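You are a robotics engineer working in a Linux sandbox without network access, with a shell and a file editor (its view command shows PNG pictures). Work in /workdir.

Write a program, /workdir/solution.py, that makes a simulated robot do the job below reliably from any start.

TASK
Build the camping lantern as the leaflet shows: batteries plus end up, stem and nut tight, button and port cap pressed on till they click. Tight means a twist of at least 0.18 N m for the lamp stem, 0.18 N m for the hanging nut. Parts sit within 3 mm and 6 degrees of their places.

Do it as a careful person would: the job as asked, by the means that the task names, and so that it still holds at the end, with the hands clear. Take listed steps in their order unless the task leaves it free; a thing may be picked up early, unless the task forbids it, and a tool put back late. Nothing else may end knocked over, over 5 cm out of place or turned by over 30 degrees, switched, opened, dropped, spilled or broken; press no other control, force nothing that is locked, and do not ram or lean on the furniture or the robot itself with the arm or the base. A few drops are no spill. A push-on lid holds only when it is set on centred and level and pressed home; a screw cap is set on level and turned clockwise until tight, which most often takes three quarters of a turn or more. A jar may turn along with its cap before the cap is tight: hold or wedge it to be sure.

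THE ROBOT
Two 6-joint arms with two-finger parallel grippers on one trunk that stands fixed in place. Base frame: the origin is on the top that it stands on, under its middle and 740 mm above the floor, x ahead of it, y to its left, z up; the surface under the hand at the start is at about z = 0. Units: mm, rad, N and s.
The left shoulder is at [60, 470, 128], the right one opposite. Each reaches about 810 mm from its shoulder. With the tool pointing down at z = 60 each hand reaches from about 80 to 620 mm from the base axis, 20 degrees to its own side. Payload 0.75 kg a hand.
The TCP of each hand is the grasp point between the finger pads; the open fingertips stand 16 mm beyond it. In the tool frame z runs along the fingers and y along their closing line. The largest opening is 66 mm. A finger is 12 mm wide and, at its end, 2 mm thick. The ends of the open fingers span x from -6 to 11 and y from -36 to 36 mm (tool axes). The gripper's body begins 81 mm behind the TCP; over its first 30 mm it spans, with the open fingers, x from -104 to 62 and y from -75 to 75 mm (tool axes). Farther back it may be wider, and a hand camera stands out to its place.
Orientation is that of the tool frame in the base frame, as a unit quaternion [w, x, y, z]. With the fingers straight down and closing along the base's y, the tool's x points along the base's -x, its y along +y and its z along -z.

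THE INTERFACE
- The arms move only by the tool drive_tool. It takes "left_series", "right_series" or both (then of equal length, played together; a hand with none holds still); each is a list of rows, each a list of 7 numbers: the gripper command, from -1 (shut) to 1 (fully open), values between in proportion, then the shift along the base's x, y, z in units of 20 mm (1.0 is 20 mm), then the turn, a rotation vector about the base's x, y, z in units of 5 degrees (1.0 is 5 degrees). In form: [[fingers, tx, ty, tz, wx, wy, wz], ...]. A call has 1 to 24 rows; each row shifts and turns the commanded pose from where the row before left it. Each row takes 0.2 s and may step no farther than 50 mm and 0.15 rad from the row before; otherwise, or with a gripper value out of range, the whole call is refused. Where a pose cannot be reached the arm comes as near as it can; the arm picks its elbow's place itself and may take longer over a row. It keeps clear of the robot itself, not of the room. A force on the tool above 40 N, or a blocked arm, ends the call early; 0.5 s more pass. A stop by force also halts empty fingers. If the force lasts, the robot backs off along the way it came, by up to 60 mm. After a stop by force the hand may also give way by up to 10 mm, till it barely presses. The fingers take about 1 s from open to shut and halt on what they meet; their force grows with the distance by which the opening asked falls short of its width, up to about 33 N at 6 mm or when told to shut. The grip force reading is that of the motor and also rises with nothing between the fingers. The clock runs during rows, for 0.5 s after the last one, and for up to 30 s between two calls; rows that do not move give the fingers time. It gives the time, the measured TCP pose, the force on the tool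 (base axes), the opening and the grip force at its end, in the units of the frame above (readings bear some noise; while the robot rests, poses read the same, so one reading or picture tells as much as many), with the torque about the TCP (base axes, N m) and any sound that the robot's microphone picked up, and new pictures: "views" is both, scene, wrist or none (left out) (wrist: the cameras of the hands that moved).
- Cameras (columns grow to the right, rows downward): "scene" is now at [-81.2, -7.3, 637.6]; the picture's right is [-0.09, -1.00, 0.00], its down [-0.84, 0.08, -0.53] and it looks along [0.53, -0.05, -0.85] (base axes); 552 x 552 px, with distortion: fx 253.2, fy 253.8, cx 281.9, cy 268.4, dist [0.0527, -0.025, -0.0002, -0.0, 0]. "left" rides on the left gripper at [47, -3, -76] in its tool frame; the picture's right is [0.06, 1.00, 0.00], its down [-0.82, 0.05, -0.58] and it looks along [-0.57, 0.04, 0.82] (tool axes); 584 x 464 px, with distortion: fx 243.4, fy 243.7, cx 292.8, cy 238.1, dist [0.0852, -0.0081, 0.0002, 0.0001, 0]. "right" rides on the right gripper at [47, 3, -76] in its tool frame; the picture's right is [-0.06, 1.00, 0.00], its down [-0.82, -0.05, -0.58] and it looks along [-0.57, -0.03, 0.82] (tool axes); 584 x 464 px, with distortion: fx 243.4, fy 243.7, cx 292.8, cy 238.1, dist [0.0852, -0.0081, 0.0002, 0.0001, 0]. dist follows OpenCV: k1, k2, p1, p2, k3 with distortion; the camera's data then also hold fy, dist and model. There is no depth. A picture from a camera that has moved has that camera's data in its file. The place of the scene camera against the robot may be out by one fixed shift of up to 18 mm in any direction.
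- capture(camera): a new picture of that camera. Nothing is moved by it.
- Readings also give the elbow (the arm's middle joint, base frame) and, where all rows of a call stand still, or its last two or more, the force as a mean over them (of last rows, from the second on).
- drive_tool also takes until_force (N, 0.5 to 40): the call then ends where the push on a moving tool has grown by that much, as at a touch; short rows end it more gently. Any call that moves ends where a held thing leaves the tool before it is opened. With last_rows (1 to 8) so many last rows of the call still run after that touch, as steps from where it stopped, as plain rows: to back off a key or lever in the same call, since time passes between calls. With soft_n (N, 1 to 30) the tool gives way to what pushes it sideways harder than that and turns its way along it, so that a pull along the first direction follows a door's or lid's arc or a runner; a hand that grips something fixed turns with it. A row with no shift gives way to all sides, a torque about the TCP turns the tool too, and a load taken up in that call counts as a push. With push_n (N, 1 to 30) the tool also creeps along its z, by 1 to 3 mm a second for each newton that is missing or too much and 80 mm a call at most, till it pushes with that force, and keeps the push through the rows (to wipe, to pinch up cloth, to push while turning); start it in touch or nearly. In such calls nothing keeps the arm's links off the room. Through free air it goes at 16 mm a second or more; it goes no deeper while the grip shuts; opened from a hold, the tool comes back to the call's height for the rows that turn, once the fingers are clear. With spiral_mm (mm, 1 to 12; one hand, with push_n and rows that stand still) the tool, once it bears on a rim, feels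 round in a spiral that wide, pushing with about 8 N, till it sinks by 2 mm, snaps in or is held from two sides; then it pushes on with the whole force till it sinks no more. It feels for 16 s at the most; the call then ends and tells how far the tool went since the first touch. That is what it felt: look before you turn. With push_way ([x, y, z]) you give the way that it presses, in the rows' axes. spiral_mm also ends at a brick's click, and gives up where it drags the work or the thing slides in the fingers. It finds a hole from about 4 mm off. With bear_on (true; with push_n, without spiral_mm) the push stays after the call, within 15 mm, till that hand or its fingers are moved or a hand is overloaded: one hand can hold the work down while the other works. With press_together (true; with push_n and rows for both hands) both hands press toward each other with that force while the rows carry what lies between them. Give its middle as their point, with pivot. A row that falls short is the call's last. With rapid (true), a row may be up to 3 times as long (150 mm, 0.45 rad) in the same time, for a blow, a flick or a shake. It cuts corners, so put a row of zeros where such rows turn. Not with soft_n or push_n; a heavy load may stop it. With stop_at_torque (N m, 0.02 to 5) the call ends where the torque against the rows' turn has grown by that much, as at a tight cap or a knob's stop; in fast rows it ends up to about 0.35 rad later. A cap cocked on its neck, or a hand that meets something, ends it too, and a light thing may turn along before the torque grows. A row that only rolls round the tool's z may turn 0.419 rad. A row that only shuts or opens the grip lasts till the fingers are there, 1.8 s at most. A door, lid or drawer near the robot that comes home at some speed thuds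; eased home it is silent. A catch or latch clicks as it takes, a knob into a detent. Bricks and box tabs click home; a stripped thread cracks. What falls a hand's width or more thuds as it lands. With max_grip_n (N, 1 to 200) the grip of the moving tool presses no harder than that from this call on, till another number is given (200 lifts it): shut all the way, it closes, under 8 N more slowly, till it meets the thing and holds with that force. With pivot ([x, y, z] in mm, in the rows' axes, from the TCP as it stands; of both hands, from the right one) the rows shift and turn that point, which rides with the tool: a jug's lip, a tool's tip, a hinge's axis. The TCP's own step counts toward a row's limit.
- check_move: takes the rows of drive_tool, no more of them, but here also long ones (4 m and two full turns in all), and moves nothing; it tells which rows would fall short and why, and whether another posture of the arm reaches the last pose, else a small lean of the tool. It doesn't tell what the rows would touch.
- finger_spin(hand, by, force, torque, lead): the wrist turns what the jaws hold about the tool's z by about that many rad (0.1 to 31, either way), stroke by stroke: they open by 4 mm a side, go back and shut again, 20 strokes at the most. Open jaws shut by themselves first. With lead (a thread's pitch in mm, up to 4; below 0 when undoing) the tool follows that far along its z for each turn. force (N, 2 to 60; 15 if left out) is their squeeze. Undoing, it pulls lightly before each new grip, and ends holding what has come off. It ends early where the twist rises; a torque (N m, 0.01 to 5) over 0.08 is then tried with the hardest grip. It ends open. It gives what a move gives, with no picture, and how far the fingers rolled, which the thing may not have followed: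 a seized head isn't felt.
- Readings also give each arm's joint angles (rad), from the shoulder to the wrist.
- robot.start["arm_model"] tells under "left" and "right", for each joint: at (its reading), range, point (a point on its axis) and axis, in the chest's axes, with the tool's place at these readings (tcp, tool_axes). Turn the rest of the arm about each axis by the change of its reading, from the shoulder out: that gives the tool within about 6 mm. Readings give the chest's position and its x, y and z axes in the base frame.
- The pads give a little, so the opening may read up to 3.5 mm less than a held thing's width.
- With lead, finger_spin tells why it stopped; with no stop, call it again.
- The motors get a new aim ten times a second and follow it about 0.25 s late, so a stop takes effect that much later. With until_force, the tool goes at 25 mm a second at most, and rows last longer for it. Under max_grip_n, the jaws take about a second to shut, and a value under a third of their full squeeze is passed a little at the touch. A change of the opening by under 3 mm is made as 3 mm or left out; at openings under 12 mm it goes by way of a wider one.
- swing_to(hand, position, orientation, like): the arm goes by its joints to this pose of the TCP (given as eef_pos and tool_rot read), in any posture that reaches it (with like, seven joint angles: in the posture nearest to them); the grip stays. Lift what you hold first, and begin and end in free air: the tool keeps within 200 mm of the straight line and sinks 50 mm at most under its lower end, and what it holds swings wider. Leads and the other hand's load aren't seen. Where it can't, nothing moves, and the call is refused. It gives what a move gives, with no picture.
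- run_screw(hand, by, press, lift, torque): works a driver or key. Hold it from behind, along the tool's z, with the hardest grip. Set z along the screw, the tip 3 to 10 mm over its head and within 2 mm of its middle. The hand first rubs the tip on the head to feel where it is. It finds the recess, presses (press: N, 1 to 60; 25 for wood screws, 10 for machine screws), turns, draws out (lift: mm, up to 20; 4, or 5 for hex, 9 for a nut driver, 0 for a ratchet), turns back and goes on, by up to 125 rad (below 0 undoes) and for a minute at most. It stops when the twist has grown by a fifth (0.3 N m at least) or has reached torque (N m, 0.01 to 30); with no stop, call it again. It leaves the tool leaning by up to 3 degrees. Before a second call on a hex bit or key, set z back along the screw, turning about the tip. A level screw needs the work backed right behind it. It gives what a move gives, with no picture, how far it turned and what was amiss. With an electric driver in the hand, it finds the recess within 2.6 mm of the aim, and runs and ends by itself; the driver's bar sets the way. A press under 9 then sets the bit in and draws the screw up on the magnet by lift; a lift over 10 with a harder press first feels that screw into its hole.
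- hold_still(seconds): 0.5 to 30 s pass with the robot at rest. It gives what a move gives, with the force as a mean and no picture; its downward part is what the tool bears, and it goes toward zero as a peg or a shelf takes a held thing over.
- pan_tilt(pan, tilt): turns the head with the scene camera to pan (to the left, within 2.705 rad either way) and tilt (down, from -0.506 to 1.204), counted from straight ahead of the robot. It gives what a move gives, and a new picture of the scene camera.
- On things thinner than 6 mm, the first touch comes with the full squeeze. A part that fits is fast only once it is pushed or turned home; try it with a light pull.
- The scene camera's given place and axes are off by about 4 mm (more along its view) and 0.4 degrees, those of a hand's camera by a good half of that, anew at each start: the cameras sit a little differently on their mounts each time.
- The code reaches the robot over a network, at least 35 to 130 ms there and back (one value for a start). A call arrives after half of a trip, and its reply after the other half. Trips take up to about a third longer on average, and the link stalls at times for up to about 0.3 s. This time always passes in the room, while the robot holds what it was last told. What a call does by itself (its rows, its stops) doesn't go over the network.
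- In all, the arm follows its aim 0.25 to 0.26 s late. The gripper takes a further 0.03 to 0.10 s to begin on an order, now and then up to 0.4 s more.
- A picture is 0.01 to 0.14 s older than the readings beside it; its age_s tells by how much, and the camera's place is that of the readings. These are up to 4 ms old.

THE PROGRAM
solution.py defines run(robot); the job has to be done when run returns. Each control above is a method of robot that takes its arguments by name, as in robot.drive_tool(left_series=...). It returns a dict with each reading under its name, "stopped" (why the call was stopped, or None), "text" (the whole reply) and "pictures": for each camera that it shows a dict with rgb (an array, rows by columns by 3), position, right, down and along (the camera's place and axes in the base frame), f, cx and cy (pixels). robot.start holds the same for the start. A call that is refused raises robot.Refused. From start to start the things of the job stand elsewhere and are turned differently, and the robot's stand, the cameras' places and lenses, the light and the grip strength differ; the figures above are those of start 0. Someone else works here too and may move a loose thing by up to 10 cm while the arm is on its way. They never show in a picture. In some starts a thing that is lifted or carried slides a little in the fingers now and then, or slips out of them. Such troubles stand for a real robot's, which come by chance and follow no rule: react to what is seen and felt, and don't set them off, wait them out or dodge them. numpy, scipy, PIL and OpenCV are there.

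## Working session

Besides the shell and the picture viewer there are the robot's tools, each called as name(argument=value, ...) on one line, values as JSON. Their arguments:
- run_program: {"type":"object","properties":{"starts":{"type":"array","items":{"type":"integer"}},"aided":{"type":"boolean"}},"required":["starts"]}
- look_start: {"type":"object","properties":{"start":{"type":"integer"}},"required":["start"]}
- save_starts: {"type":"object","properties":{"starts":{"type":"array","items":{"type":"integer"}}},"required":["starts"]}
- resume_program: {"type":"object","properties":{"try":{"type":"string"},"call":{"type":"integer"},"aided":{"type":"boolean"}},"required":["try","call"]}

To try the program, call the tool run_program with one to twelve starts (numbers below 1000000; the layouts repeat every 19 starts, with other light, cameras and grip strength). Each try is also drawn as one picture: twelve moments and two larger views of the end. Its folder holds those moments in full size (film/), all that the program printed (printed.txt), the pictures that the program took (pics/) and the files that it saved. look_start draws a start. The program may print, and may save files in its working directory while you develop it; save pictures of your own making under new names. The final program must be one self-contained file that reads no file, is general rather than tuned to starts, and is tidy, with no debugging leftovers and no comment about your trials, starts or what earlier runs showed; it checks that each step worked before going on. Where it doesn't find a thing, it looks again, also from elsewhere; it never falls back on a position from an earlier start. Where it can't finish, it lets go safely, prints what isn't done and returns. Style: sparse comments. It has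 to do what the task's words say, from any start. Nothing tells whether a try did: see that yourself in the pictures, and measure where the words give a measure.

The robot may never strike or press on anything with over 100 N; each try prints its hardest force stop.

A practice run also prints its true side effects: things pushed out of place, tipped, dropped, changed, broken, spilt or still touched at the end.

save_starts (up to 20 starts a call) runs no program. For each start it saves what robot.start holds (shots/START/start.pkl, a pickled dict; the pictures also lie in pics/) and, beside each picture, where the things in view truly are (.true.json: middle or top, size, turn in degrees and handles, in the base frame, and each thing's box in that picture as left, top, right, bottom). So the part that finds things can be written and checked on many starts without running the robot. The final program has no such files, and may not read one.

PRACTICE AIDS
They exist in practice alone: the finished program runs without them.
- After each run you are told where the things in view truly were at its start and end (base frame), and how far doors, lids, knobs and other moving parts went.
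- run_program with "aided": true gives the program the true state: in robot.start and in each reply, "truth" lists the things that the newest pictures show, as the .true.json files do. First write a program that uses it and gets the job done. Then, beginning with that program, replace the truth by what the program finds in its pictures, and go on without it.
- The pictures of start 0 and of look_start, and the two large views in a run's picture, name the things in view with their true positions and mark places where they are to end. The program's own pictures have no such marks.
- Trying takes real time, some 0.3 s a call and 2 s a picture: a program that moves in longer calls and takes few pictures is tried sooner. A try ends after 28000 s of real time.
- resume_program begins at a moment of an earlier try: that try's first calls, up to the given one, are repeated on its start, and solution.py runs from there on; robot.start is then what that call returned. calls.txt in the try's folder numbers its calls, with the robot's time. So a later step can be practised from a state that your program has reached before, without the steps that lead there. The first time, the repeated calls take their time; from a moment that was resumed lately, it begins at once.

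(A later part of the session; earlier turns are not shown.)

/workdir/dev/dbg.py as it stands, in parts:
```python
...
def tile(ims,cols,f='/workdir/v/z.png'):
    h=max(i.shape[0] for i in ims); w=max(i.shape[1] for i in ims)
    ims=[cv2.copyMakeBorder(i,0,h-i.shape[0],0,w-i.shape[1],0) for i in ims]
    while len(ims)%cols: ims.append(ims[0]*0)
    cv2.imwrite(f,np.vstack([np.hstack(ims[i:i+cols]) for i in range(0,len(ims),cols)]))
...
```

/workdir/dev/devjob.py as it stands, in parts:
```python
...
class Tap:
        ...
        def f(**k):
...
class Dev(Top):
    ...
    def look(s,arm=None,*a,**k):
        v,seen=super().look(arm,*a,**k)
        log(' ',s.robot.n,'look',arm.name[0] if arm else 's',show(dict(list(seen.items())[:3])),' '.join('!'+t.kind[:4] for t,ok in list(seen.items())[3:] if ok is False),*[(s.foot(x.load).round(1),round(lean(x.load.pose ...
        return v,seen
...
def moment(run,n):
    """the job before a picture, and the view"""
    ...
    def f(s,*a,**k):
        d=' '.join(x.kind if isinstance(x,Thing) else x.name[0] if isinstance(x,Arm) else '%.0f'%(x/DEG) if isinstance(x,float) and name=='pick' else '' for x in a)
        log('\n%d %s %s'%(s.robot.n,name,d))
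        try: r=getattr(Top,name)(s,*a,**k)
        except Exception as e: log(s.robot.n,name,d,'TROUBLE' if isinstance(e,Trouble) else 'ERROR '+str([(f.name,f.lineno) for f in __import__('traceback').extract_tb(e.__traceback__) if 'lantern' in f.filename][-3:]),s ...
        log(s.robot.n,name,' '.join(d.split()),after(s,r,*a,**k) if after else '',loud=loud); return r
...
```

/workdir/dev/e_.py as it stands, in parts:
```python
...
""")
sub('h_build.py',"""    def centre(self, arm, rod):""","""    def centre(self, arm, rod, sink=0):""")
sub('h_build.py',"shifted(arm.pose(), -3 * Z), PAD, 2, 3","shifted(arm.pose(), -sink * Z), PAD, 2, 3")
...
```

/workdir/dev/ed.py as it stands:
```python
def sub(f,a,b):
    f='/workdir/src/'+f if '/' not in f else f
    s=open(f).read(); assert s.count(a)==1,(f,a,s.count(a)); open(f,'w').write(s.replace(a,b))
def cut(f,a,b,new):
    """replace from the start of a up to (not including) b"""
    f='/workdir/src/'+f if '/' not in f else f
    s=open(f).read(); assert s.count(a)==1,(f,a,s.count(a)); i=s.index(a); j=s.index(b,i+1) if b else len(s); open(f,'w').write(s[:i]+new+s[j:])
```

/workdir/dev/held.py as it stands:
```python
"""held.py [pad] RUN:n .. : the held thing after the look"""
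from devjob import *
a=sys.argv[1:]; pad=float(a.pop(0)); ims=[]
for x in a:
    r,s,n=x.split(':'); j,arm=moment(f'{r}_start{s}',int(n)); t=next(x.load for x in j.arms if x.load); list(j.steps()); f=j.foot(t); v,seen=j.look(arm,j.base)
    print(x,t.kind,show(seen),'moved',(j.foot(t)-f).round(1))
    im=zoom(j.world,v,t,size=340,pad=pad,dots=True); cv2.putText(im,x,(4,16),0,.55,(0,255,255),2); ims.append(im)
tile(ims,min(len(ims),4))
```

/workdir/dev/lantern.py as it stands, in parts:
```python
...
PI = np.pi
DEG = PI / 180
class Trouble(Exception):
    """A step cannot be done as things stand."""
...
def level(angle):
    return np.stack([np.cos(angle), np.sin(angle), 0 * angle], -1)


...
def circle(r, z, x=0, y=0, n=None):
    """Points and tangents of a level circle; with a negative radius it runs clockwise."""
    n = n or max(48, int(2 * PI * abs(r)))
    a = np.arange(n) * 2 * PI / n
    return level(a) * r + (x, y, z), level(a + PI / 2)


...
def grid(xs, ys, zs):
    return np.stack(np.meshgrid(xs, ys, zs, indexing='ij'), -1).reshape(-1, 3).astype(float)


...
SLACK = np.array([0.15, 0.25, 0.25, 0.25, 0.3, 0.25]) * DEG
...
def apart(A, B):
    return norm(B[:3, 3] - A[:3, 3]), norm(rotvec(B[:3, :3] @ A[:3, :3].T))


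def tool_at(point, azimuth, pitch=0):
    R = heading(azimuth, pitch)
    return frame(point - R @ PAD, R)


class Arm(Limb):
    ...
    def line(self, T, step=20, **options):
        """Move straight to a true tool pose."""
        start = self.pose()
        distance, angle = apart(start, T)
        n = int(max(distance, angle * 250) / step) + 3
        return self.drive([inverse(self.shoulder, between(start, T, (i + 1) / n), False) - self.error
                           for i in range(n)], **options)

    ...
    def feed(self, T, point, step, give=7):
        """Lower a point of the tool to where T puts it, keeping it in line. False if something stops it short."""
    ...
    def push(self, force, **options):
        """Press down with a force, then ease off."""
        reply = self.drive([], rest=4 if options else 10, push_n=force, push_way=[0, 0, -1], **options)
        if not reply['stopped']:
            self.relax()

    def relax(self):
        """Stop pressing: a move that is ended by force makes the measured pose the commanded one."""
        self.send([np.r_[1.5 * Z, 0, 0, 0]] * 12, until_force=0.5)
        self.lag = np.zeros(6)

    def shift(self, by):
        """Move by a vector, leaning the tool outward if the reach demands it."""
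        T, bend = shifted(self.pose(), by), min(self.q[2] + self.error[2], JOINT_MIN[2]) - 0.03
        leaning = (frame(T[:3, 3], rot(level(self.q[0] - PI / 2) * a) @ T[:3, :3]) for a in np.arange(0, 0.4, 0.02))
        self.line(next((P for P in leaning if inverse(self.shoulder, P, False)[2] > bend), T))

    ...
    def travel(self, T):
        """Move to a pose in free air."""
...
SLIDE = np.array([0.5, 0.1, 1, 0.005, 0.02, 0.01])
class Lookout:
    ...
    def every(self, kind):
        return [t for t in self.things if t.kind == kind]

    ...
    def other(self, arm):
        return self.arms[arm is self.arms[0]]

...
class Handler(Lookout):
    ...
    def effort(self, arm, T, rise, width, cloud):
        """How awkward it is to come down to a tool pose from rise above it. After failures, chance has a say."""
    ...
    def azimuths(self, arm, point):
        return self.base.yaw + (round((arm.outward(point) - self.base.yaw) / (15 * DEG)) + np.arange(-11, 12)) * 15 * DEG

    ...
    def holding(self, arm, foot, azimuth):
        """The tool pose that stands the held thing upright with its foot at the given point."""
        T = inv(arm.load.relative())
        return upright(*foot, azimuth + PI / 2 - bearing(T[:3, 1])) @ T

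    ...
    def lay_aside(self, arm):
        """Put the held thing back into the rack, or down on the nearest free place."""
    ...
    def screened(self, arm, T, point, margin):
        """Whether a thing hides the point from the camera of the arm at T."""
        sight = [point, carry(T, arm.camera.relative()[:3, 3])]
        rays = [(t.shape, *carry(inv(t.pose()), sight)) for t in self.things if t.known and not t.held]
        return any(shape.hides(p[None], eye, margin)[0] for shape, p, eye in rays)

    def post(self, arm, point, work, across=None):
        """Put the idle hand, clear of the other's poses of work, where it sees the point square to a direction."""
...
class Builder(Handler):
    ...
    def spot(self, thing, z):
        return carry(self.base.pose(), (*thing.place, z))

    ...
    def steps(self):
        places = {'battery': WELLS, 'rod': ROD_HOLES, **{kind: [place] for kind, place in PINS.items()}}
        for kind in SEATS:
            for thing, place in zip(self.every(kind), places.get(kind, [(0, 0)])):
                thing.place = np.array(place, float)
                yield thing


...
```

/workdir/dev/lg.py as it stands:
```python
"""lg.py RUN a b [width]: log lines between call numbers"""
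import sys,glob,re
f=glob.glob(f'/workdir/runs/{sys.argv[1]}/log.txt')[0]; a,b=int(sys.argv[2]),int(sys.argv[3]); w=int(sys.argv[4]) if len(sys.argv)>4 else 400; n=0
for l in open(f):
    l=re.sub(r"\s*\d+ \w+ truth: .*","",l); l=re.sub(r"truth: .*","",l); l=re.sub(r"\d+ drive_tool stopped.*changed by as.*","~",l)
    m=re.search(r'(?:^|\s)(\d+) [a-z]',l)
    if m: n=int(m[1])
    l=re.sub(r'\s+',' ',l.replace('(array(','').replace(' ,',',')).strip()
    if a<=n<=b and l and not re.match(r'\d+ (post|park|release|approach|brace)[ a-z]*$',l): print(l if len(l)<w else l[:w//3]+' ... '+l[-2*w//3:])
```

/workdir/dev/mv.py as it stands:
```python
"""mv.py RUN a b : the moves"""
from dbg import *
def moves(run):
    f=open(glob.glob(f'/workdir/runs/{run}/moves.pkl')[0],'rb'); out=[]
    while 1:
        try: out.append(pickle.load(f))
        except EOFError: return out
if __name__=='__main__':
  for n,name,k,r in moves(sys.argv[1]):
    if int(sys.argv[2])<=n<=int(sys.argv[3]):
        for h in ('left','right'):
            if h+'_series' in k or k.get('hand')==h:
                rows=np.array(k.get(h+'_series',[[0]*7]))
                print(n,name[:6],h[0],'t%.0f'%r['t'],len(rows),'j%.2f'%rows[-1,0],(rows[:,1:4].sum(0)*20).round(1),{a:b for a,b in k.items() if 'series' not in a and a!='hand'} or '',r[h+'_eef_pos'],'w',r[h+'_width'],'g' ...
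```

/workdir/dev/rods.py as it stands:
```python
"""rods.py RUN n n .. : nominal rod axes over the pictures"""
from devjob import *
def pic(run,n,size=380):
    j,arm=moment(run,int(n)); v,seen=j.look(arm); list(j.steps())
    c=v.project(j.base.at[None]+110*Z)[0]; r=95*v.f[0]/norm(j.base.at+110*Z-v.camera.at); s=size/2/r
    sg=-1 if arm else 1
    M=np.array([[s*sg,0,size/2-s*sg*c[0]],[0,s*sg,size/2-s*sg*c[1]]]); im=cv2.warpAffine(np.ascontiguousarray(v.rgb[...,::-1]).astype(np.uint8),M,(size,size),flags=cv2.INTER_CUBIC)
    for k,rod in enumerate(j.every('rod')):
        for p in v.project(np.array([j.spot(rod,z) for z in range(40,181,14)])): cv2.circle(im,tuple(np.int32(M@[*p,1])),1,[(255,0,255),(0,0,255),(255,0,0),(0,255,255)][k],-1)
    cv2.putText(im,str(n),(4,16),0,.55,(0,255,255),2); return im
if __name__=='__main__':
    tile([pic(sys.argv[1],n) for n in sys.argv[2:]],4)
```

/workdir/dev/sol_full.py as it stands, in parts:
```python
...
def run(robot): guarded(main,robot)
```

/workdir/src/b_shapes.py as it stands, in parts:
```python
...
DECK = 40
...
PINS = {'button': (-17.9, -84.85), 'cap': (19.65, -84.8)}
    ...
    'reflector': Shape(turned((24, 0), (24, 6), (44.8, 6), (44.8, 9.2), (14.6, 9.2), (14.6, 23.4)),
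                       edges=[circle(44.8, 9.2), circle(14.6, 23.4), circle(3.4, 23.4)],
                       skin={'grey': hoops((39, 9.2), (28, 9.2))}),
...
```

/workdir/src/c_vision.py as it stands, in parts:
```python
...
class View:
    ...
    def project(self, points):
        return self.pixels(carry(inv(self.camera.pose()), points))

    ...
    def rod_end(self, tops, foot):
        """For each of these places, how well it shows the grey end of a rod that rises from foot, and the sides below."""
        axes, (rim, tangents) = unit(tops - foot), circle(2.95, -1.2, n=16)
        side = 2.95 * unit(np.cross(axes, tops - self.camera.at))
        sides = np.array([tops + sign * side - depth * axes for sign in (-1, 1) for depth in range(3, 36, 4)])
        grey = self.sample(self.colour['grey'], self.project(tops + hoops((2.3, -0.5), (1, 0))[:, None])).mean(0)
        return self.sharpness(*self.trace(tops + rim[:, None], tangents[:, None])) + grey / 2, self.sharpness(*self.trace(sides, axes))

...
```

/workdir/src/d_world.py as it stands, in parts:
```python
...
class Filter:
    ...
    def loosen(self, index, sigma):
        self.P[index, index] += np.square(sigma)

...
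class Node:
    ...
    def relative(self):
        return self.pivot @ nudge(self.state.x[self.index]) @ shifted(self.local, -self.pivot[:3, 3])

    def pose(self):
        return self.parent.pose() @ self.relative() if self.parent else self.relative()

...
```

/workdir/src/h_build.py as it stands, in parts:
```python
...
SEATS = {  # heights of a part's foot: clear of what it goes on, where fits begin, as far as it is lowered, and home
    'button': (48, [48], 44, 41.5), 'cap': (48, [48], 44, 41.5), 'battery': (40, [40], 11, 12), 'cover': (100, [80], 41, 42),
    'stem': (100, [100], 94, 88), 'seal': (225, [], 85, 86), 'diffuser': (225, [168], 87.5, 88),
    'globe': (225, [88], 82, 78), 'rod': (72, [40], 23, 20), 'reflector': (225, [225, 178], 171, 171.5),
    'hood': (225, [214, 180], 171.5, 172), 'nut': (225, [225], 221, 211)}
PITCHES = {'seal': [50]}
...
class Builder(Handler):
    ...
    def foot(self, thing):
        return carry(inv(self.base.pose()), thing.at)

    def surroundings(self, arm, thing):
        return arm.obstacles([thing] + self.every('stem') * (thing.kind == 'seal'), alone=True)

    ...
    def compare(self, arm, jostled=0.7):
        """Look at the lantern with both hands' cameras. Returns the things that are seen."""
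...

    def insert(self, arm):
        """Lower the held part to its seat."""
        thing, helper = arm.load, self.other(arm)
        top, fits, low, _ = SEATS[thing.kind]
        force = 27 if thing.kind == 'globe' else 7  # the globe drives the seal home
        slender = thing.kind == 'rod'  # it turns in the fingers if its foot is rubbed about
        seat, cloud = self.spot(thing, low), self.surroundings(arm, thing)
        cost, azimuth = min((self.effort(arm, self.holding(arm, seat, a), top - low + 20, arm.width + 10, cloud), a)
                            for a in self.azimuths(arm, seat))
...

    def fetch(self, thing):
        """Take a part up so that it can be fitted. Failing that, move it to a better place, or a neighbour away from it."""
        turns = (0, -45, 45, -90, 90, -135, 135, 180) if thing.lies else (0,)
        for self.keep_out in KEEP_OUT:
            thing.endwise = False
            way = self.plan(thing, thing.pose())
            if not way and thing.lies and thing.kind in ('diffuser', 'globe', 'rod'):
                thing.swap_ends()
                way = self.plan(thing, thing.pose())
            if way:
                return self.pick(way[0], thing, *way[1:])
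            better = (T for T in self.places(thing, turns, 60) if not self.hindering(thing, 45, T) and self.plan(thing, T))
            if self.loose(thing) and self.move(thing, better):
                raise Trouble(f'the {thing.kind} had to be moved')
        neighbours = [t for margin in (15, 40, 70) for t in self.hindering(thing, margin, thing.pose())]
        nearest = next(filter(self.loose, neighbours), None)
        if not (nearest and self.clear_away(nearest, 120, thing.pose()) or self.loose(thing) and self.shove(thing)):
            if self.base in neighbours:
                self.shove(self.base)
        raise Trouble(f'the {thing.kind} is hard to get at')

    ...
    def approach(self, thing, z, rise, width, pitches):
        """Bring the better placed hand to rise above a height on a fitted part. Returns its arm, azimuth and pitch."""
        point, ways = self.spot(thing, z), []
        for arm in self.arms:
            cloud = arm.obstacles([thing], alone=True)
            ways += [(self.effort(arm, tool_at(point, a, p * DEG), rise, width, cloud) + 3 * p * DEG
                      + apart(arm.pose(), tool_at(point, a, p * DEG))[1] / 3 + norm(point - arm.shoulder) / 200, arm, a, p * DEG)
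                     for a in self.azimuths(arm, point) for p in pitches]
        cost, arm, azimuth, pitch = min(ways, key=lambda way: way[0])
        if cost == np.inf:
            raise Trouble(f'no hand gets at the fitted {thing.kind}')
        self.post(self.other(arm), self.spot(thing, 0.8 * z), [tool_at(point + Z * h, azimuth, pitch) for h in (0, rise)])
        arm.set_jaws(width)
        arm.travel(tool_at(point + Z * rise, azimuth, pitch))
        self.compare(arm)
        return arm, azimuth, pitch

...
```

```bash
cd /workdir/dev; grep -n "def rod_end" -A22 ../src/c_vision.py; cat > top.py <<'E'
"""top.py R:S:n .. : the rod top nearest to the hand"""
from devjob import *
def pic(run,n,size=300):
    j,arm=moment(run,int(n)); list(j.steps()); v,seen=j.look(arm,j.base)
    rod=min(j.every('rod'),key=lambda r:norm(j.spot(r,170)-arm.at))
    offsets = grid(*[np.arange(-11.2, 11.3, 0.4)] * 2, [0]); parts=v.rod_end(j.spot(rod,180)+offsets,j.spot(rod,30)); k=(sum(parts)*(norm(offsets,axis=1)<11.5)).argmax()
    c=v.project(j.spot(rod,172)[None])[0]; r=24*v.f[0]/norm(j.spot(rod,180)-v.camera.at); s=-size/2/r
    M=np.array([[s,0,size/2-s*c[0]],[0,s,size/2-s*c[1]]]); im=cv2.warpAffine(np.ascontiguousarray(v.rgb[...,::-1]).astype(np.uint8),M,(size,size),flags=cv2.INTER_CUBIC)
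    for p,col in ((j.spot(rod,180),(0,255,0)),(j.spot(rod,180)+offsets[k],(255,0,255))): cv2.circle(im,tuple(np.int32(M@[*v.project(p[None])[0],1])),2,col,-1)
    cv2.putText(im,'%s %s '%(run[-3:],n)+' '.join('%.2f'%p[k] for p in parts)+' w%.0f'%arm.width,(4,16),0,.5,(0,255,255),2); return im
if __name__=='__main__':
    tile([pic('%s_start%s'%tuple(x.split(':')[:2]),x.split(':')[2]) for x in sys.argv[1:]],5)
E
for x in "120 840 914" "124 855 880" "116 1120 1160" "118 1140 1170" "122 1030 1070"; do set -- $x; echo == $1; python lg.py 045_start$1 $2 $3 | cut -c1-34 | tr '\n' ';'; echo; done
```

```text
131:    def rod_end(self, tops, foot):
132-        """For each of these places, how well it shows the grey end of a rod that rises from foot, and the sides below."""
133-        axes, (rim, tangents) = unit(tops - foot), circle(2.95, -1.2, n=16)
134-        side = 2.95 * unit(np.cross(axes, tops - self.camera.at))
135-        sides = np.array([tops + sign * side - depth * axes for sign in (-1, 1) for depth in range(3, 36, 4)])
136-        grey = self.sample(self.colour['grey'], self.project(tops + hoops((2.3, -0.5), (1, 0))[:, None])).mean(0)
137-        return self.sharpness(*self.trace(tops + rim[:, None], tangents[:, None])) + grey / 2, self.sharpness(*self.trace(sides, axes))
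138-
139-    def match(self, uv, normals, skin, reach, stride):
140-        """The shift of an outline and its coloured points that suits the picture best, and its score."""
141-        best = np.zeros(2)
142-        uv, normals = uv[::1 + len(uv) // 120], normals[::1 + len(uv) // 120]
143-        for reach, stride in ((reach, stride), (stride, 0.5)):
144-            steps = np.arange(-(reach // stride), reach // stride + 1) * stride
145-            shifts = best + grid(steps, steps, [0])[:, :2]
146-            score = self.sharpness(uv[:, None] + shifts, normals[:, None])
147-            if skin:
148-                colours = np.vstack([self.sample(self.colour[name], p[:, None] + shifts) for name, p in skin.items()])
149-                score += (colours.mean(0) - score) * min(len(colours) / 30, 0.5)
150-            best = shifts[score.argmax()]
151-        return best, score.max()
152-
153-
== 120
840 look r base:0.70 cove:0.71 [-3;~ 847 look l;sway False;848 balance l rod;849 look l;sway False;851 look l !stem;sway [ 4.8 -0.8];856 look l;sway [8.4 5.6];868 look l;sway False;870 look l;sway [-6. -9.2];875 look l;sway [-6. -9.6];886 look l !stem;sway False;888 look l;sway False;890 look l !stem;sway [-6.8 6.4];895 look l !stem;sway [-10. 2.4];910 look l !stem;sway [-8. -8.];914 drive_tool stopped: stopped in;914 balance l rod TROUBLE the left;914 install rod TROUBLE the left a;914 install rod;914 survey;
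== 124
857 look l leaf:0.94;sway [-0.8 1.2];861 balance l rod;862 look l leaf:0.94 !stem;sway [-3.2 7.6];866 look l leaf:0.94 !stem;sway False;868 look l leaf:0.94;sway False;870 look l leaf:0.94;sway [-3.6 7.6];873 look l leaf:0.94;sway False;875 look l leaf:0.94;sway [-3.6 6.8];877 look l leaf:0.94;sway False;879 look l leaf:0.94;sway [-3.6 6.8];
== 116
1121 look l;sway False;1123 look l;sway [ 0.4 -4. ];1128 look l;sway False;1130 look l;sway [-2.4 -8.4];1135 look l;sway [-2.4 -8. ];1145 look l !stem;sway False;1147 look l;sway False;1147 balance l rod TROUBLE the rod;1147 install rod TROUBLE the rod i;1147 install rod;1147 survey;1152 look s leaf:0.84 base:0.74 ho;1152 survey;1152 hunt rod;1155 look r base:0.79 cove:0.50 st;1157 look r base:0.74 cove:0.53 st;1157 hunt rod [148. -58. 100.] lea;1157 pick r rod 49 10;1159 look r rod:0.85 base:0.81 cov;
== 118
(-1.2 4.6 67.4 F2)(-0.4 1.2 65.5 F;1147 look r base:0.64 cove:0.75 [ ;~ 1152 look l;sway False;1153 balance l rod;1154 look l;sway False;1156 look l;sway False;1158 look l;sway False;1158 balance l rod TROUBLE the rod;1158 install rod TROUBLE the rod i;1158 install rod;1158 survey;1163 look s leaf:0.86 base:0.79 ho;1163 survey;1163 hunt rod;1166 look r base:0.78 !cove:0.00 s;1168 look r base:0.74 cove:0.48 st;1168 hunt rod [155. -55. 101.] lea;1168 pick r rod 48 10;1170 look r rod:0.83 base:0.80 cov;
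== 122
1033 look l;sway [-2.4 7.2];1039 look l !stem;sway [ 4.4 -8.4];1045 look l !stem;sway False;1047 look l !stem;sway False;1049 look l !stem;sway [0.4 6. ];1053 look l;sway False;1055 look l !stem;sway False;1055 balance l rod TROUBLE the rod;1055 install rod TROUBLE the rod i;1055 install rod;1055 survey;1060 look s leaf:0.81 base:0.69 ho;1060 survey;1060 hunt rod;1063 look r base:0.76 !cove:0.00 s;1065 look r base:0.75 !cove:0.00 !;1065 hunt rod [179. -67. 101.] lea;1065 pick r rod 77 10;1067 look r rod:0.79 base:0.75 !co;1069 look r rod:0.83 base:0.81 !co;
```

```bash
cd /workdir/dev; python top.py 045:120:{847,849,851,856,868} 045:124:{862,866,868} 045:116:{1121,1145} 045:118:{1152,1154,1158} 045:122:{1045,1055}
```

```text
(no output)
```

View /workdir/v/z.png

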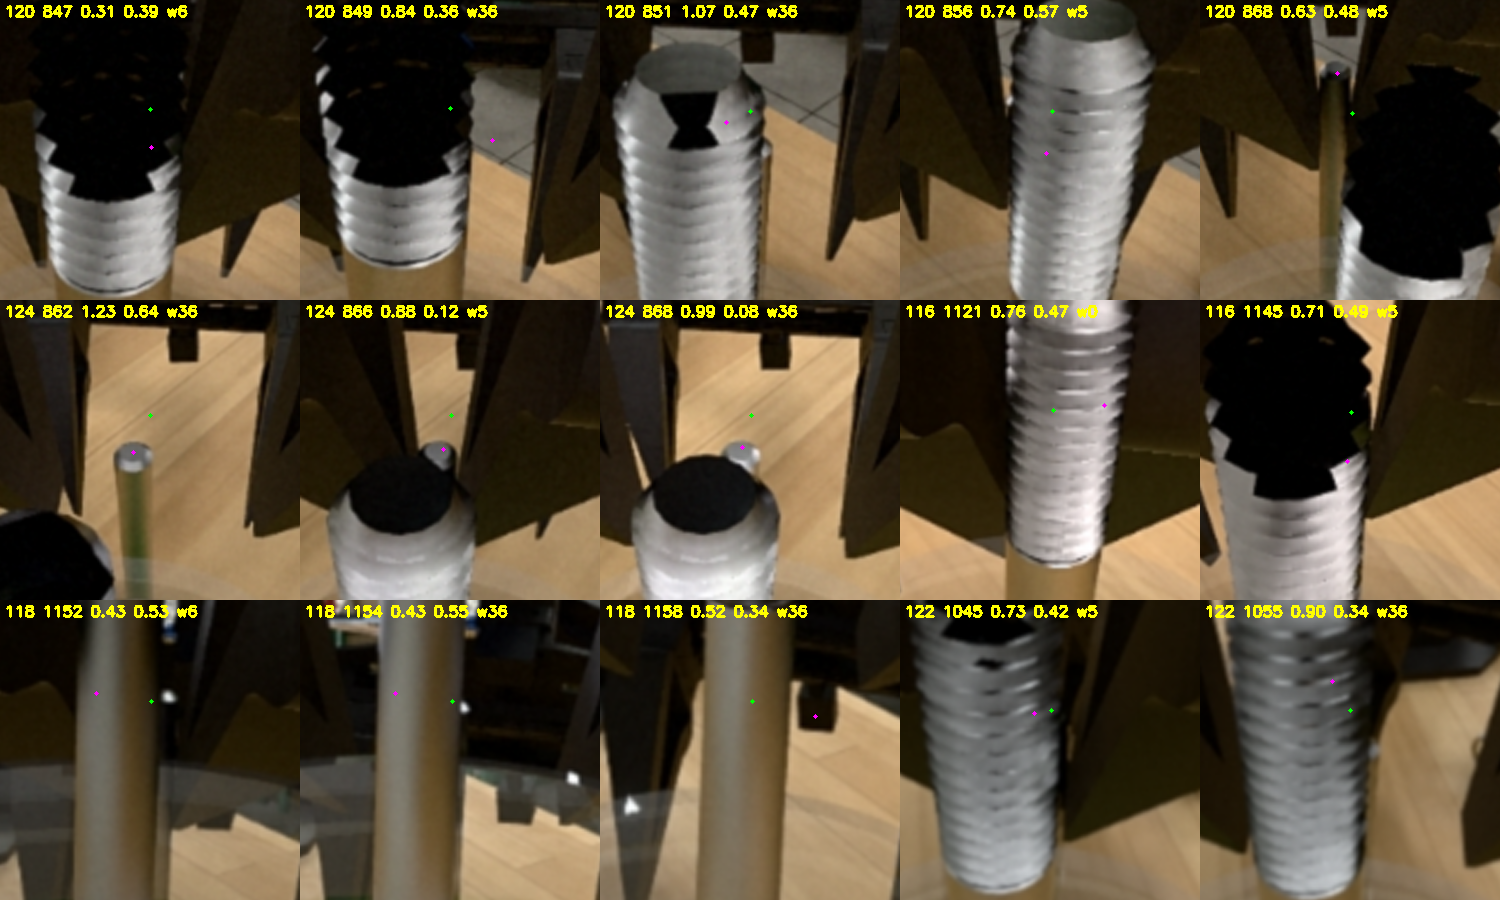

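```bash
cd /workdir/dev; python mv.py 045_start116 858 867 | cut -c1-210; python mv.py 045_start122 1218 1227 | cut -c1-210;  python mv.py 045_start120 910 916 | cut -c1-210; python lg.py 045_start116 850 866 | cut -c1-60;  python lg.py 045_start122 1210 1226 | cut -c1-60
```

```text
858 drive_ l t1541 4 j0.09 [-2.5  4.4  2.6]  [218.4, -44.2, 177.7] w 35.6 g 0.1 F [4.5, -18.0, 0.8]  
859 drive_ l t1543 4 j0.09 [-1.9  2.  -0.1]  [215.9, -42.7, 179.0] w 35.6 g 0.1 F [4.1, -20.2, 2.5]  
860 drive_ l t1544 4 j0.09 [-0.2  1.  -0.9]  [215.5, -41.5, 178.1] w 35.6 g 0.1 F [5.0, -20.6, 3.4]  
861 drive_ l t1548 9 j-1.00 [0. 0. 0.] {'max_grip_n': 8} [215.0, -41.0, 178.0] w 5.3 g 10.0 F [5.0, -21.1, 3.1]  
863 drive_ l t1550 4 j-1.00 [-6.   3.6 -0.6]  [215.2, -38.6, 178.8] w 5.3 g 10.0 F [6.7, -23.9, 3.0]  
864 drive_ l t1551 4 j-1.00 [-6.1  2.1 -1.2]  [212.9, -34.5, 180.1] w 5.0 g 9.2 F [5.0, -10.4, -1.5]  
865 drive_ l t1553 4 j-1.00 [-5.2 -0.9 -2.2]  [203.6, -35.5, 178.1] w 0.0 g 24.3 F [2.7, -7.5, 3.5] stopped in row 4 (left hand): the held thing left the tool;  
866 drive_ l t1558 24 j-1.00 [179.5 390.  120.9]  [388.9, 351.9, 303.4] w 0.0 g 24.2 F [11.5, -5.1, 5.9]  
867 drive_ l t1561 12 j-1.00 [-75.3 142.4   2.4]  [312.0, 496.5, 308.9] w 0.0 g 24.3 F [6.8, 0.5, 3.7]  
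1218 drive_ l t2072 4 j-1.00 [-3.6 -1.1 -0.9]  [232.8, -33.3, 181.4] w 5.6 g 9.3 F [5.3, -6.9, 3.3]  
1219 drive_ l t2073 4 j-1.00 [-3.3 -1.1 -1.1]  [232.3, -33.3, 181.3] w 5.6 g 9.4 F [7.7, -12.1, 8.4]  
1220 drive_ l t2074 4 j-1.00 [-3.  -1.  -1.1]  [232.2, -33.2, 181.3] w 5.6 g 9.6 F [5.7, -4.3, 3.0]  
1221 drive_ l t2076 4 j-1.00 [-2.9 -1.1 -1.1]  [232.0, -33.2, 181.1] w 5.6 g 9.6 F [7.0, -10.0, 7.2]  
1222 drive_ l t2077 4 j-1.00 [-2.8 -1.1 -0.9]  [231.2, -33.2, 180.6] w 5.6 g 9.3 F [7.2, -6.7, 5.7]  
1223 drive_ l t2078 4 j-1.00 [-1.8 -2.9 -6. ]  [230.3, -34.2, 180.5] w 5.3 g 8.7 F [2.1, 21.6, 0.2]  
1224 drive_ l t2080 4 j-1.00 [-1.6 -0.7 -0.6]  [229.0, -35.1, 180.1] w 5.0 g 8.5 F [2.4, 18.5, 0.1]  
1226 drive_ l t2081 4 j-1.00 [ 6.7  5.6 -0.4]  [224.9, -36.1, 179.6] w 0.0 g 22.8 F [2.1, -6.2, 5.5] stopped in row 2 (left hand): the held thing left the tool;  
1227 drive_ l t2086 24 j-1.00 [166.4 385.3 124.7]  [395.1, 345.5, 307.9] w 0.0 g 22.2 F [11.0, -4.4, 5.9]  
911 drive_ l t1566 4 j-1.00 [ 5.1  4.7 -0.5]  [148.7, -55.2, 184.6] w 5.2 g 9.7 F [-7.7, 0.7, 0.3]  
912 drive_ l t1568 4 j-1.00 [ 3.6  3.4 -0.4]  [151.4, -52.0, 185.6] w 5.2 g 8.3 F [-9.6, 5.8, -0.5]  
913 drive_ l t1569 4 j-1.00 [ 1.7  1.1 -0.9]  [151.4, -51.9, 185.5] w 5.2 g 8.8 F [-9.4, 2.9, 0.6]  
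914 drive_ l t1571 4 j-1.00 [ 1.7  1.  -0.8]  [153.0, -48.6, 187.2] w 0.0 g 24.1 F [3.2, -8.9, 5.7] stopped in row 4 (left hand): the held thing left the tool;  
915 drive_ l t1572 24 j-1.00 [212.7 375.3 123.6]  [152.7, -47.9, 186.9] w 0.0 g 24.4 F [2.1, -4.8, 1.9] stopped in row 1 (left hand): the held thing left the tool;  
916 drive_ l t1578 24 j-1.00 [212.3 393.9 123.8]  [367.7, 342.9, 314.9] w 0.0 g 24.2 F [10.8, -4.1, 7.2]  
856 balance l rod
857 look l leaf:0.86 !stem
sway [-6.8 8.8]
862 look l leaf:0.96
sway [ 9.6 -6. ]
865 drive_tool stopped: stopped in row 4 (left hand): the he
865 balance l rod TROUBLE the left arm stopped in row 4 (lef
865 install rod TROUBLE the left arm stopped in row 4 (left 
865 install rod
865 survey
1213 look l leaf:0.63 !refl
sway [7.2 6.4]
1225 look l leaf:0.63
sway [-7.6 -8.4]
1226 drive_tool stopped: stopped in row 2 (left hand): the h
1226 balance l rod TROUBLE the left arm stopped in row 2 (le
1226 install rod TROUBLE the left arm stopped in row 2 (left
1226 install rod
1226 survey
```

```bash
cd /workdir/dev; python lg.py 045_start121 715 960 330 | grep -av "look s\|survey" | cut -c1-340; python rods.py 045_start121 752 773 824 850 871 888 917 925
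```

```text
716 look r leaf:0.67 hood:0.75
718 look r !leaf:0.00 hood:0.82
720 look r !leaf:0.00 hood:0.87
731 look r leaf:0.47 hood:0.97 !glob [-133.6, -381.1, 56.4]), 0.3, False, 57.1)
731 pick r globe 21 40 w57.1
735 look r [ 3.2, 0.7, 252.3]), 0.9, 0.52768964, 57.1)
736 look l base:0.70 cove:0.66 !glob [ 3.3, 1.2, 252.3]), 0.9, False, 57.1)
(2.3 -0.7 240.1 F3)(-0.9 -1.4 227.2 F7)(-0.8 -1.0 214.4 F8)(-0.2 -0.3 202.6 F8)(-0.9 0.1 190.0 F6)(-0.4 -1.2 1 ... 9 166.5 F5)(-1.0 0.2 154.5 F5)(-0.7 -0.1 147.2 F5)(0.1 0.8 133.9 F4)(-2.1 -0.1 122.1 F4)(-1.6 -0.3 112.1 F4)(1.1 -0.1 103.5 F5)(-0.1 -0.5 97.5 F3) 751 look r !cove:0.00 stem:0.73 [ 1.5, 2.4, 97.5]), 0.8, 0.4263993, 57.1)
752 look l base:0.73 cove:0.66 !glob [ 1.5, 2.4, 97.6]), 0.9, False, 57.1)
(1.2 0.4 96.6 F5)(0.6 0.0 95.0 F5)(0.5 -0.2 93.6 F7)(1.8 -0.4 93.5 F10)(1.8 -0.4 93.5 F6)(1.6 -0.6 93.6 F11)(1 ... 5 93.6 F12)(1.7 -0.7 93.6 F8)(1.4 -0.7 93.5 F15)(1.7 -0.9 93.3 F18)(2.1 -1.0 93.4 F16)(2.0 -1.0 93.2 F15)(2.0 -1.0 93.3 F17)(1.6 -0.8 93.2 F19)~ 769 drive_tool the right tool went since the first touch: [-0.4, 0.7, -1.4]
~ 772 look r stem:0.65 [ 4.5, -4.4, 105.7]), 1.8, 0.3660269, 56.5)
773 look l base:0.74 cove:0.66 !glob [ 4.5, -4.3, 105.7]), 1.8, False, 56.5)
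(2.8 -1.3 103.0 F1)(0.5 -1.0 99.1 F1) 776 look r cove:0.70 stem:0.73 [-0.2, -1., 99.6]), 0.7, 0.44203058, 56.5)
777 look l base:0.74 cove:0.67 !seal !glob [-0.3, -1., 99.6]), 0.7, False, 56.5)
(0.7 -0.3 98.8 F1)(0.4 -0.3 96.1 F2)(0.6 -0.8 94.0 F3)(0.5 -0.7 93.8 F3)(0.8 -0.8 93.6 F3)(0.9 -0.8 93.3 F4)(0 ... .2 93.6 F9)(1.1 -1.5 93.6 F9)(0.9 -1.5 93.6 F8)(0.7 -1.4 93.6 F10)(0.7 -1.4 93.7 F10)(0.8 -1.4 93.7 F16)(1.0 -1.4 93.7 F17)(1.2 -1.7 93.7 F15)~ 794 drive_tool the right tool went since the first touch: [-0.2, -2.1, -1.5]
~ 797 look r stem:0.75 [ 2.6, -3.4, 104.6]), 1.3, 0.4335225, 56.5)
798 look l base:0.74 cove:0.67 !seal !glob [ 2.6, -3.3, 104.6]), 1.3, False, 56.5)
(3.1 -1.1 105.4 F-2)(0.7 -0.5 103.1 F-3)(0.4 -0.1 102.6 F2)~ 803 look r stem:0.70 !diff [ 0., 0., 101.8]), 0.2, 0.4312735, 56.5)
804 look l base:0.73 cove:0.68 !seal !glob [ 0.1, 0., 101.8]), 0.2, False, 56.5)
(-1.1 1.1 97.9 F-3)(1.2 0.4 99.0 F2)(2.3 0.1 99.6 F5)(1.1 0.2 96.2 F4)(1.1 0.2 94.0 F5)(1.4 -0.2 93.5 F6)(2.7  ... 0.4 93.6 F9)(2.7 -0.6 93.6 F11)(2.8 -0.7 93.5 F8)(2.3 -0.8 93.5 F11)(1.9 -0.6 93.5 F14)(0.9 -0.7 93.4 F12)(1.1 -0.9 93.4 F10)(0.9 -0.9 93.4 F16)~ 820 drive_tool the right tool went since the first touch: [1.7, 4.0, -3.6]
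~ 823 look r stem:0.70 !diff [ 9.3, -2.9, 108. ]), 3.6, 0.29391256, 56.5)
824 look l base:0.73 cove:0.67 !seal !glob [ 9.3, -2.9, 108. ]), 3.6, False, 56.5)
(2.2 -1.6 104.6 F-4)(0.5 -1.4 103.4 F-1)(-0.6 -0.6 99.8 F-4)(-0.0 -1.0 99.2 F-5)~ 830 look r stem:0.69 !diff [-1., -3.9, 95.9]), 2.1, 0.24779257, 56.5)
831 look l base:0.73 cove:0.66 !seal !glob [-1., -3.9, 95.9]), 2.1, False, 56.5)
(3.3 -1.8 98.6 F2)(1.6 -2.0 95.8 F2)(1.7 -2.2 95.7 F3)(1.5 -2.3 95.7 F5)(0.4 -2.3 95.3 F6)(-0.4 -2.2 95.1 F6)( ... .0 F11)(0.3 -2.7 94.9 F14)(0.5 -2.5 94.9 F18)(0.6 -2.7 94.4 F15)~ 847 drive_tool stopped: stopped in row 4 (right hand): it sank and bears again, or is held fro the right tool went since the first touch: [4.3, 8.1, -5.5]
849 look r !glob [ 27.6, -6.7, 245.7]), 9.0, False, 56.3)
850 look l base:0.72 cove:0.66 !seal !glob [ 27.6, -6.8, 245.7]), 9.0, False, 56.3)
850 install globe TROUBLE the globe does not go on
850 install globe
860 look r !glob [ -3.2, 1.6, 235.5]), 1.2, False, 56.3)
861 look l base:0.72 cove:0.66 !seal !glob [ -3.2, 1.9, 235.5]), 1.2, False, 56.3)
(2.5 -0.2 227.6 F5)(0.2 -1.8 214.9 F6)(-0.3 -1.2 199.9 F6)(-0.6 0.7 187.6 F5)(-1.0 -0.1 176.0 F4)(-0.2 0.5 170.3 F7)(1.0 0.7 170.4 F11)~ 870 look r stem:0.67 !glob [ 0.7, 0.4, 170.3]), 1.2, False, 56.3)
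871 look l base:0.72 cove:0.67 !seal !glob [ 0.7, 0.4, 170.2]), 1.2, False, 56.3)
(-2.5 0.6 170.4 F-6)(-1.1 0.3 170.2 F-2)(2.0 0.1 170.3 F-1)(1.3 -0.0 170.2 F0)(1.3 -0.0 170.2 F5)(1.3 -0.2 170.4 F2)(1.3 -0.2 170.3 F4)(1.4 -0.1 170.4 F7)(1.1 -0.2 170.2 F6)(1.3 -0.0 170.2 F13)(1.1 -0.2 170.2 F7)~ 884 drive_tool the right tool went since the first touch: [3.0, -0.6, -62.1]
~ 887 look r stem:0.70 !diff !glob [ 8.4, -3., 106.9]), 1.4, False, 56.3)
888 look l base:0.71 cove:0.67 !seal !glob [ 8.4, -2.9, 107. ]), 1.5, False, 56.3)
(8.0 -3.7 106.9 F6)~ 891 look r stem:0.78 !diff !glob [ 8.5, -3., 107.1]), 1.9, False, 56.3)
892 look l base:0.72 cove:0.66 !seal !glob [ 8.4, -3., 107.1]), 1.9, False, 56.3)
(5.4 -2.8 106.4 F-2)(1.6 -2.7 105.9 F-2)(1.4 -2.4 105.8 F3)(1.3 -2.3 105.6 F4)(1.4 -2.1 105.6 F5)(0.8 -2.1 105 ... 0.5 3.8 87.9 F8)(2.1 3.8 87.9 F10)(2.0 3.6 87.9 F10)(1.8 3.8 88.0 F11)(2.0 3.6 87.9 F13)(1.8 3.6 87.9 F14)(1.5 3.1 87.8 F14)(1.5 3.5 87.7 F16)~ 913 drive_tool the right tool went since the first touch: [-0.9, -1.6, -1.2]
~ 916 look r stem:0.72 !diff [ 9.5, 0.2, 104.4]), 3.2, 0.3575506, 56.5)
917 look l base:0.73 cove:0.68 !seal !glob [ 9.5, 0.2, 104.4]), 3.2, False, 56.5)
(1.9 1.0 99.7 F-6)(0.8 0.4 101.8 F-5)(1.1 -1.2 101.2 F-4)(-0.7 2.9 99.6 F-3)(0.0 0.1 98.3 F-0)~ 924 look r stem:0.75 !diff [-3.4, 2.8, 99. ]), 2.2, 0.30249944, 56.3)
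925 look l base:0.73 cove:0.68 !seal !glob [-3.5, 2.8, 99. ]), 2.2, False, 56.3)
(0.3 0.1 101.4 F4)(2.4 1.4 99.3 F5)(1.4 -0.1 97.8 F3)(0.1 0.7 95.8 F4)(1.1 0.8 94.5 F5)(-1.0 0.3 91.2 F4)(0.4 0.8 90.0 F5)(0.9 1.1 87.8 F6)(0.4 0.6 87.3 F6)(1.4 0.7 87.0 F6)(1.8 0.3 86.2 F8)(1.9 0.2 86.1 F8)(1.5 0.1 86.1 F10)(0.3 -0.3 85.2 F5)(0.2 -0.6 85.0 F11)(-2.6 -1.0 79.7 F7)~~~
956 confirm r globe
957 look r stem:0.85
958 look l base:0.75 cove:0.68
959 confirm r globe [ 0. 0. 78.] tilt 0.0
959 install globe [ 0. 0. 78.] tilt 0.0
959 install rod
```

View /workdir/v/z.png

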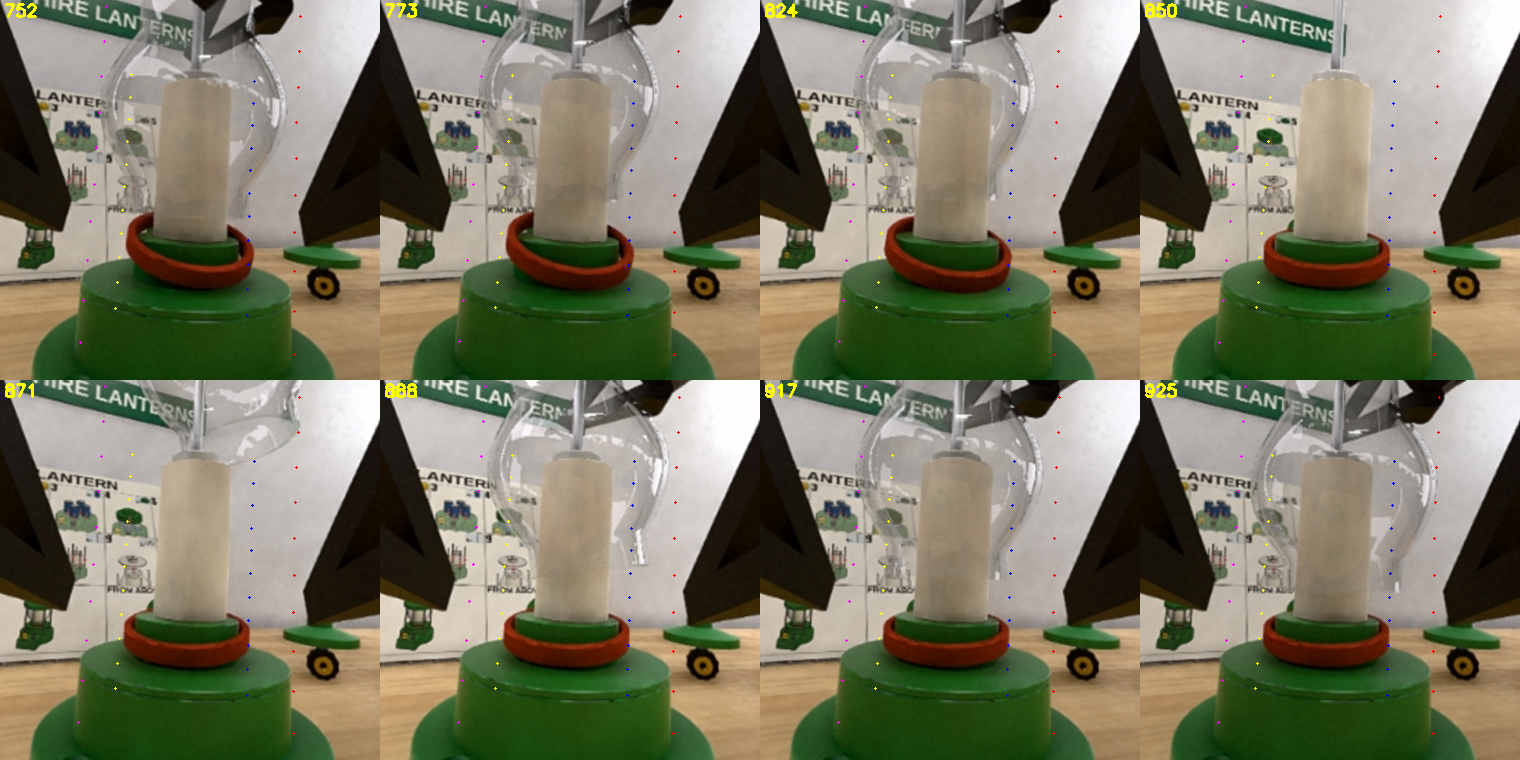

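```bash
cd /workdir/dev; cp -r ../src /tmp/src_045; python - <<'E'
from ed import *
f='h_build.py'
cut(f,"    def insert(self, arm):","    def fetch(",'''    def blind(self, arm, thing, T):
        """The cost of a pose in which the stem hides a rod's top from the hand's camera."""
        return 5 * (thing.kind == 'rod' and self.screened(arm, T, self.spot(thing, 190), 8))

    def insert(self, arm):
        """Lower the held part to its seat."""
        thing, helper = arm.load, self.other(arm)
        top, fits, low, _ = SEATS[thing.kind]
        force = 27 if thing.kind == 'globe' else 7  # the globe drives the seal home
        gentle = thing.kind == 'rod' or thing.kind in ('reflector', 'hood', 'nut') and self.failures < 3  # rods tip at any jolt
        seat, cloud = self.spot(thing, low), self.surroundings(arm, thing)
        poses = {a: self.holding(arm, seat, a) for a in self.azimuths(arm, seat)}
        cost, azimuth = min((self.effort(arm, T, top - low + 20, arm.width + 10, cloud) + self.blind(arm, thing, T), a)
                            for a, T in poses.items())
        if cost == np.inf:
            self.lay_aside(arm)
            raise Trouble(f'the {thing.kind} was badly held')

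        def at(z, turn=0):
            return self.holding(arm, self.spot(thing, z) + aside, azimuth + turn)

        def lower(z, step, give=7):
            return arm.feed(at(z), thing.relative()[:3, 3], step, give)

        def enter(fit):
            lower(fit + 11, 12)
            if fit == first:
                self.compare(arm)
                across, doubt = thing.doubt(self.base)
                if gentle and doubt > 0.47:
                    with contextlib.suppress(NoWay):
                        self.post(helper, self.spot(thing, fit), work, across)
                        self.compare(arm, 0)
            if lower(max(fit - 4, low), 2, force) or not fits:
                return True
            for turn in (0.15, -0.15, 0) * (thing.kind == 'hood'):  # this sweeps leaning rods under its rim
                if fit - 2.5 < thing.at[2] < low + 15:
                    arm.line(at(thing.at[2], turn), push_n=4, push_way=[0, 0, -1])
            if thing.at[2] > fit - 2.5 and not gentle:
                arm.push(force + 1, spiral_mm=3 + attempt)
            return fit - 2.5 > thing.at[2] > DECK * (thing.kind in PINS)  # a cap that seems lower has slid in the fingers

        def withdraw(z):
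            arm.shift(Z * max(z - thing.at[2], 10))
            self.world.state.loosen(thing.index, 3 * SLIDE)
            self.compare(arm, 3)
        first, aside = max(fits + [low + 3]), 0
        work = [at(z) for z in np.linspace(low, top + 30, 6)]
        self.post(helper, self.spot(thing, 0.8 * first), work)
        arm.travel(at(top + 20))
        if abs(arm.pose()[2, 2]) < 0.6:  # the readings of a level hand are less true
            self.world.state.loosen(arm.slack, 3 * SLACK)
        self.compare(arm)
        for attempt in itertools.count():
            if all(map(enter, fits or [first])):
                break
            withdraw(first + 22 if attempt < 3 else top + 20)
            if attempt == 3:
                raise Trouble(f'the {thing.kind} does not go on')
            aside = level(2.4 * attempt) * 0.5 * attempt
        for harder in (force + 3, 26) if fits and not lower(low, 8, force) and thing.kind != 'rod' else ():
            if thing.at[2] > low + 3:
                arm.push(force) if gentle else arm.push(harder, spiral_mm=3)
        if thing.kind == 'globe':
            arm.push(force)
            for aside in (0, *4 * level(np.arange(4) * PI / 2), 0, 0):  # rocking it levels the seal
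                arm.line(at(thing.at[2]), push_n=force - 4, push_way=[0, 0, -1])
            arm.relax()
        if thing.kind == 'rod':
            self.compare(arm)
        if fits and (thing.at[2] > low + 5 or thing.kind == 'rod' and norm(self.foot(thing)[:2] - thing.place) > 9):
            withdraw(top + 20)
            raise Trouble(f'the {thing.kind} does not go home')

''')
sub(f,"'hood': (225, [214, 180]","'hood': (225, [225, 203, 180]")
sub(f,"""            ways += [(self.effort(arm, tool_at(point, a, p * DEG), rise, width, cloud) + 3 * p * DEG
                      + apart(arm.pose(), tool_at(point, a, p * DEG))[1] / 3 + norm(point - arm.shoulder) / 200, arm, a, p * DEG)
                     for a in self.azimuths(arm, point) for p in pitches]
""","""            for azimuth, pitch in itertools.product(self.azimuths(arm, point), np.radians(pitches)):
                T = tool_at(point, azimuth, pitch)
                bother = 3 * pitch + apart(arm.pose(), T)[1] / 3 + norm(point - arm.shoulder) / 200 + self.blind(arm, thing, T)
                ways.append((self.effort(arm, T, rise, width, cloud) + bother, arm, azimuth, pitch))
""")
sub('b_shapes.py',"edges=[circle(44.8, 9.2), circle(14.6, 23.4), circle(3.4, 23.4)]","edges=[circle(24, 0), circle(44.8, 9.2), circle(14.6, 23.4), circle(3.4, 23.4)]")
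E
cd ..; python build.py; cd dev;  python held.py 1.3 045:120:1195 045:124:1228 041:35:1105 041:58:1090 045:119:1195 045:114:1290 045:121:1300 045:117:1140
```

```text
2084 lines
045:120:1195 reflector stem:0.79 refl:0.69 !seal:0.00 !nut:0.00 moved [-2.  -4.5 -7.9]
045:124:1228 reflector stem:0.96 refl:0.69 moved [-0.3 -0.4  2.6]
041:35:1105 reflector stem:0.97 refl:0.56 moved [ 0.1 -0.1 -1.8]
041:58:1090 reflector stem:0.87 !refl:0.00 moved [-0.  0. -0.]
045:119:1195 reflector cove:0.78 stem:0.68 refl:0.75 seal:0.71 moved [-2.   1.3  0.5]
045:114:1290 reflector refl:0.71 moved [0. 0. 0.]
045:121:1300 reflector base:0.79 stem:0.84 refl:0.79 moved [0.  0.5 0. ]Traceback (most recent call last):
  File "/workdir/dev/held.py", line 5, in <module>
    r,s,n=x.split(':'); j,arm=moment(f'{r}_start{s}',int(n)); t=next(x.load for x in j.arms if x.load); list(j.steps()); f=j.foot(t); v,seen=j.look(arm,j.base)
                                                                ~~~~^^^^^^^^^^^^^^^^^^^^^^^^^^^^^^^^^^
StopIteration
```

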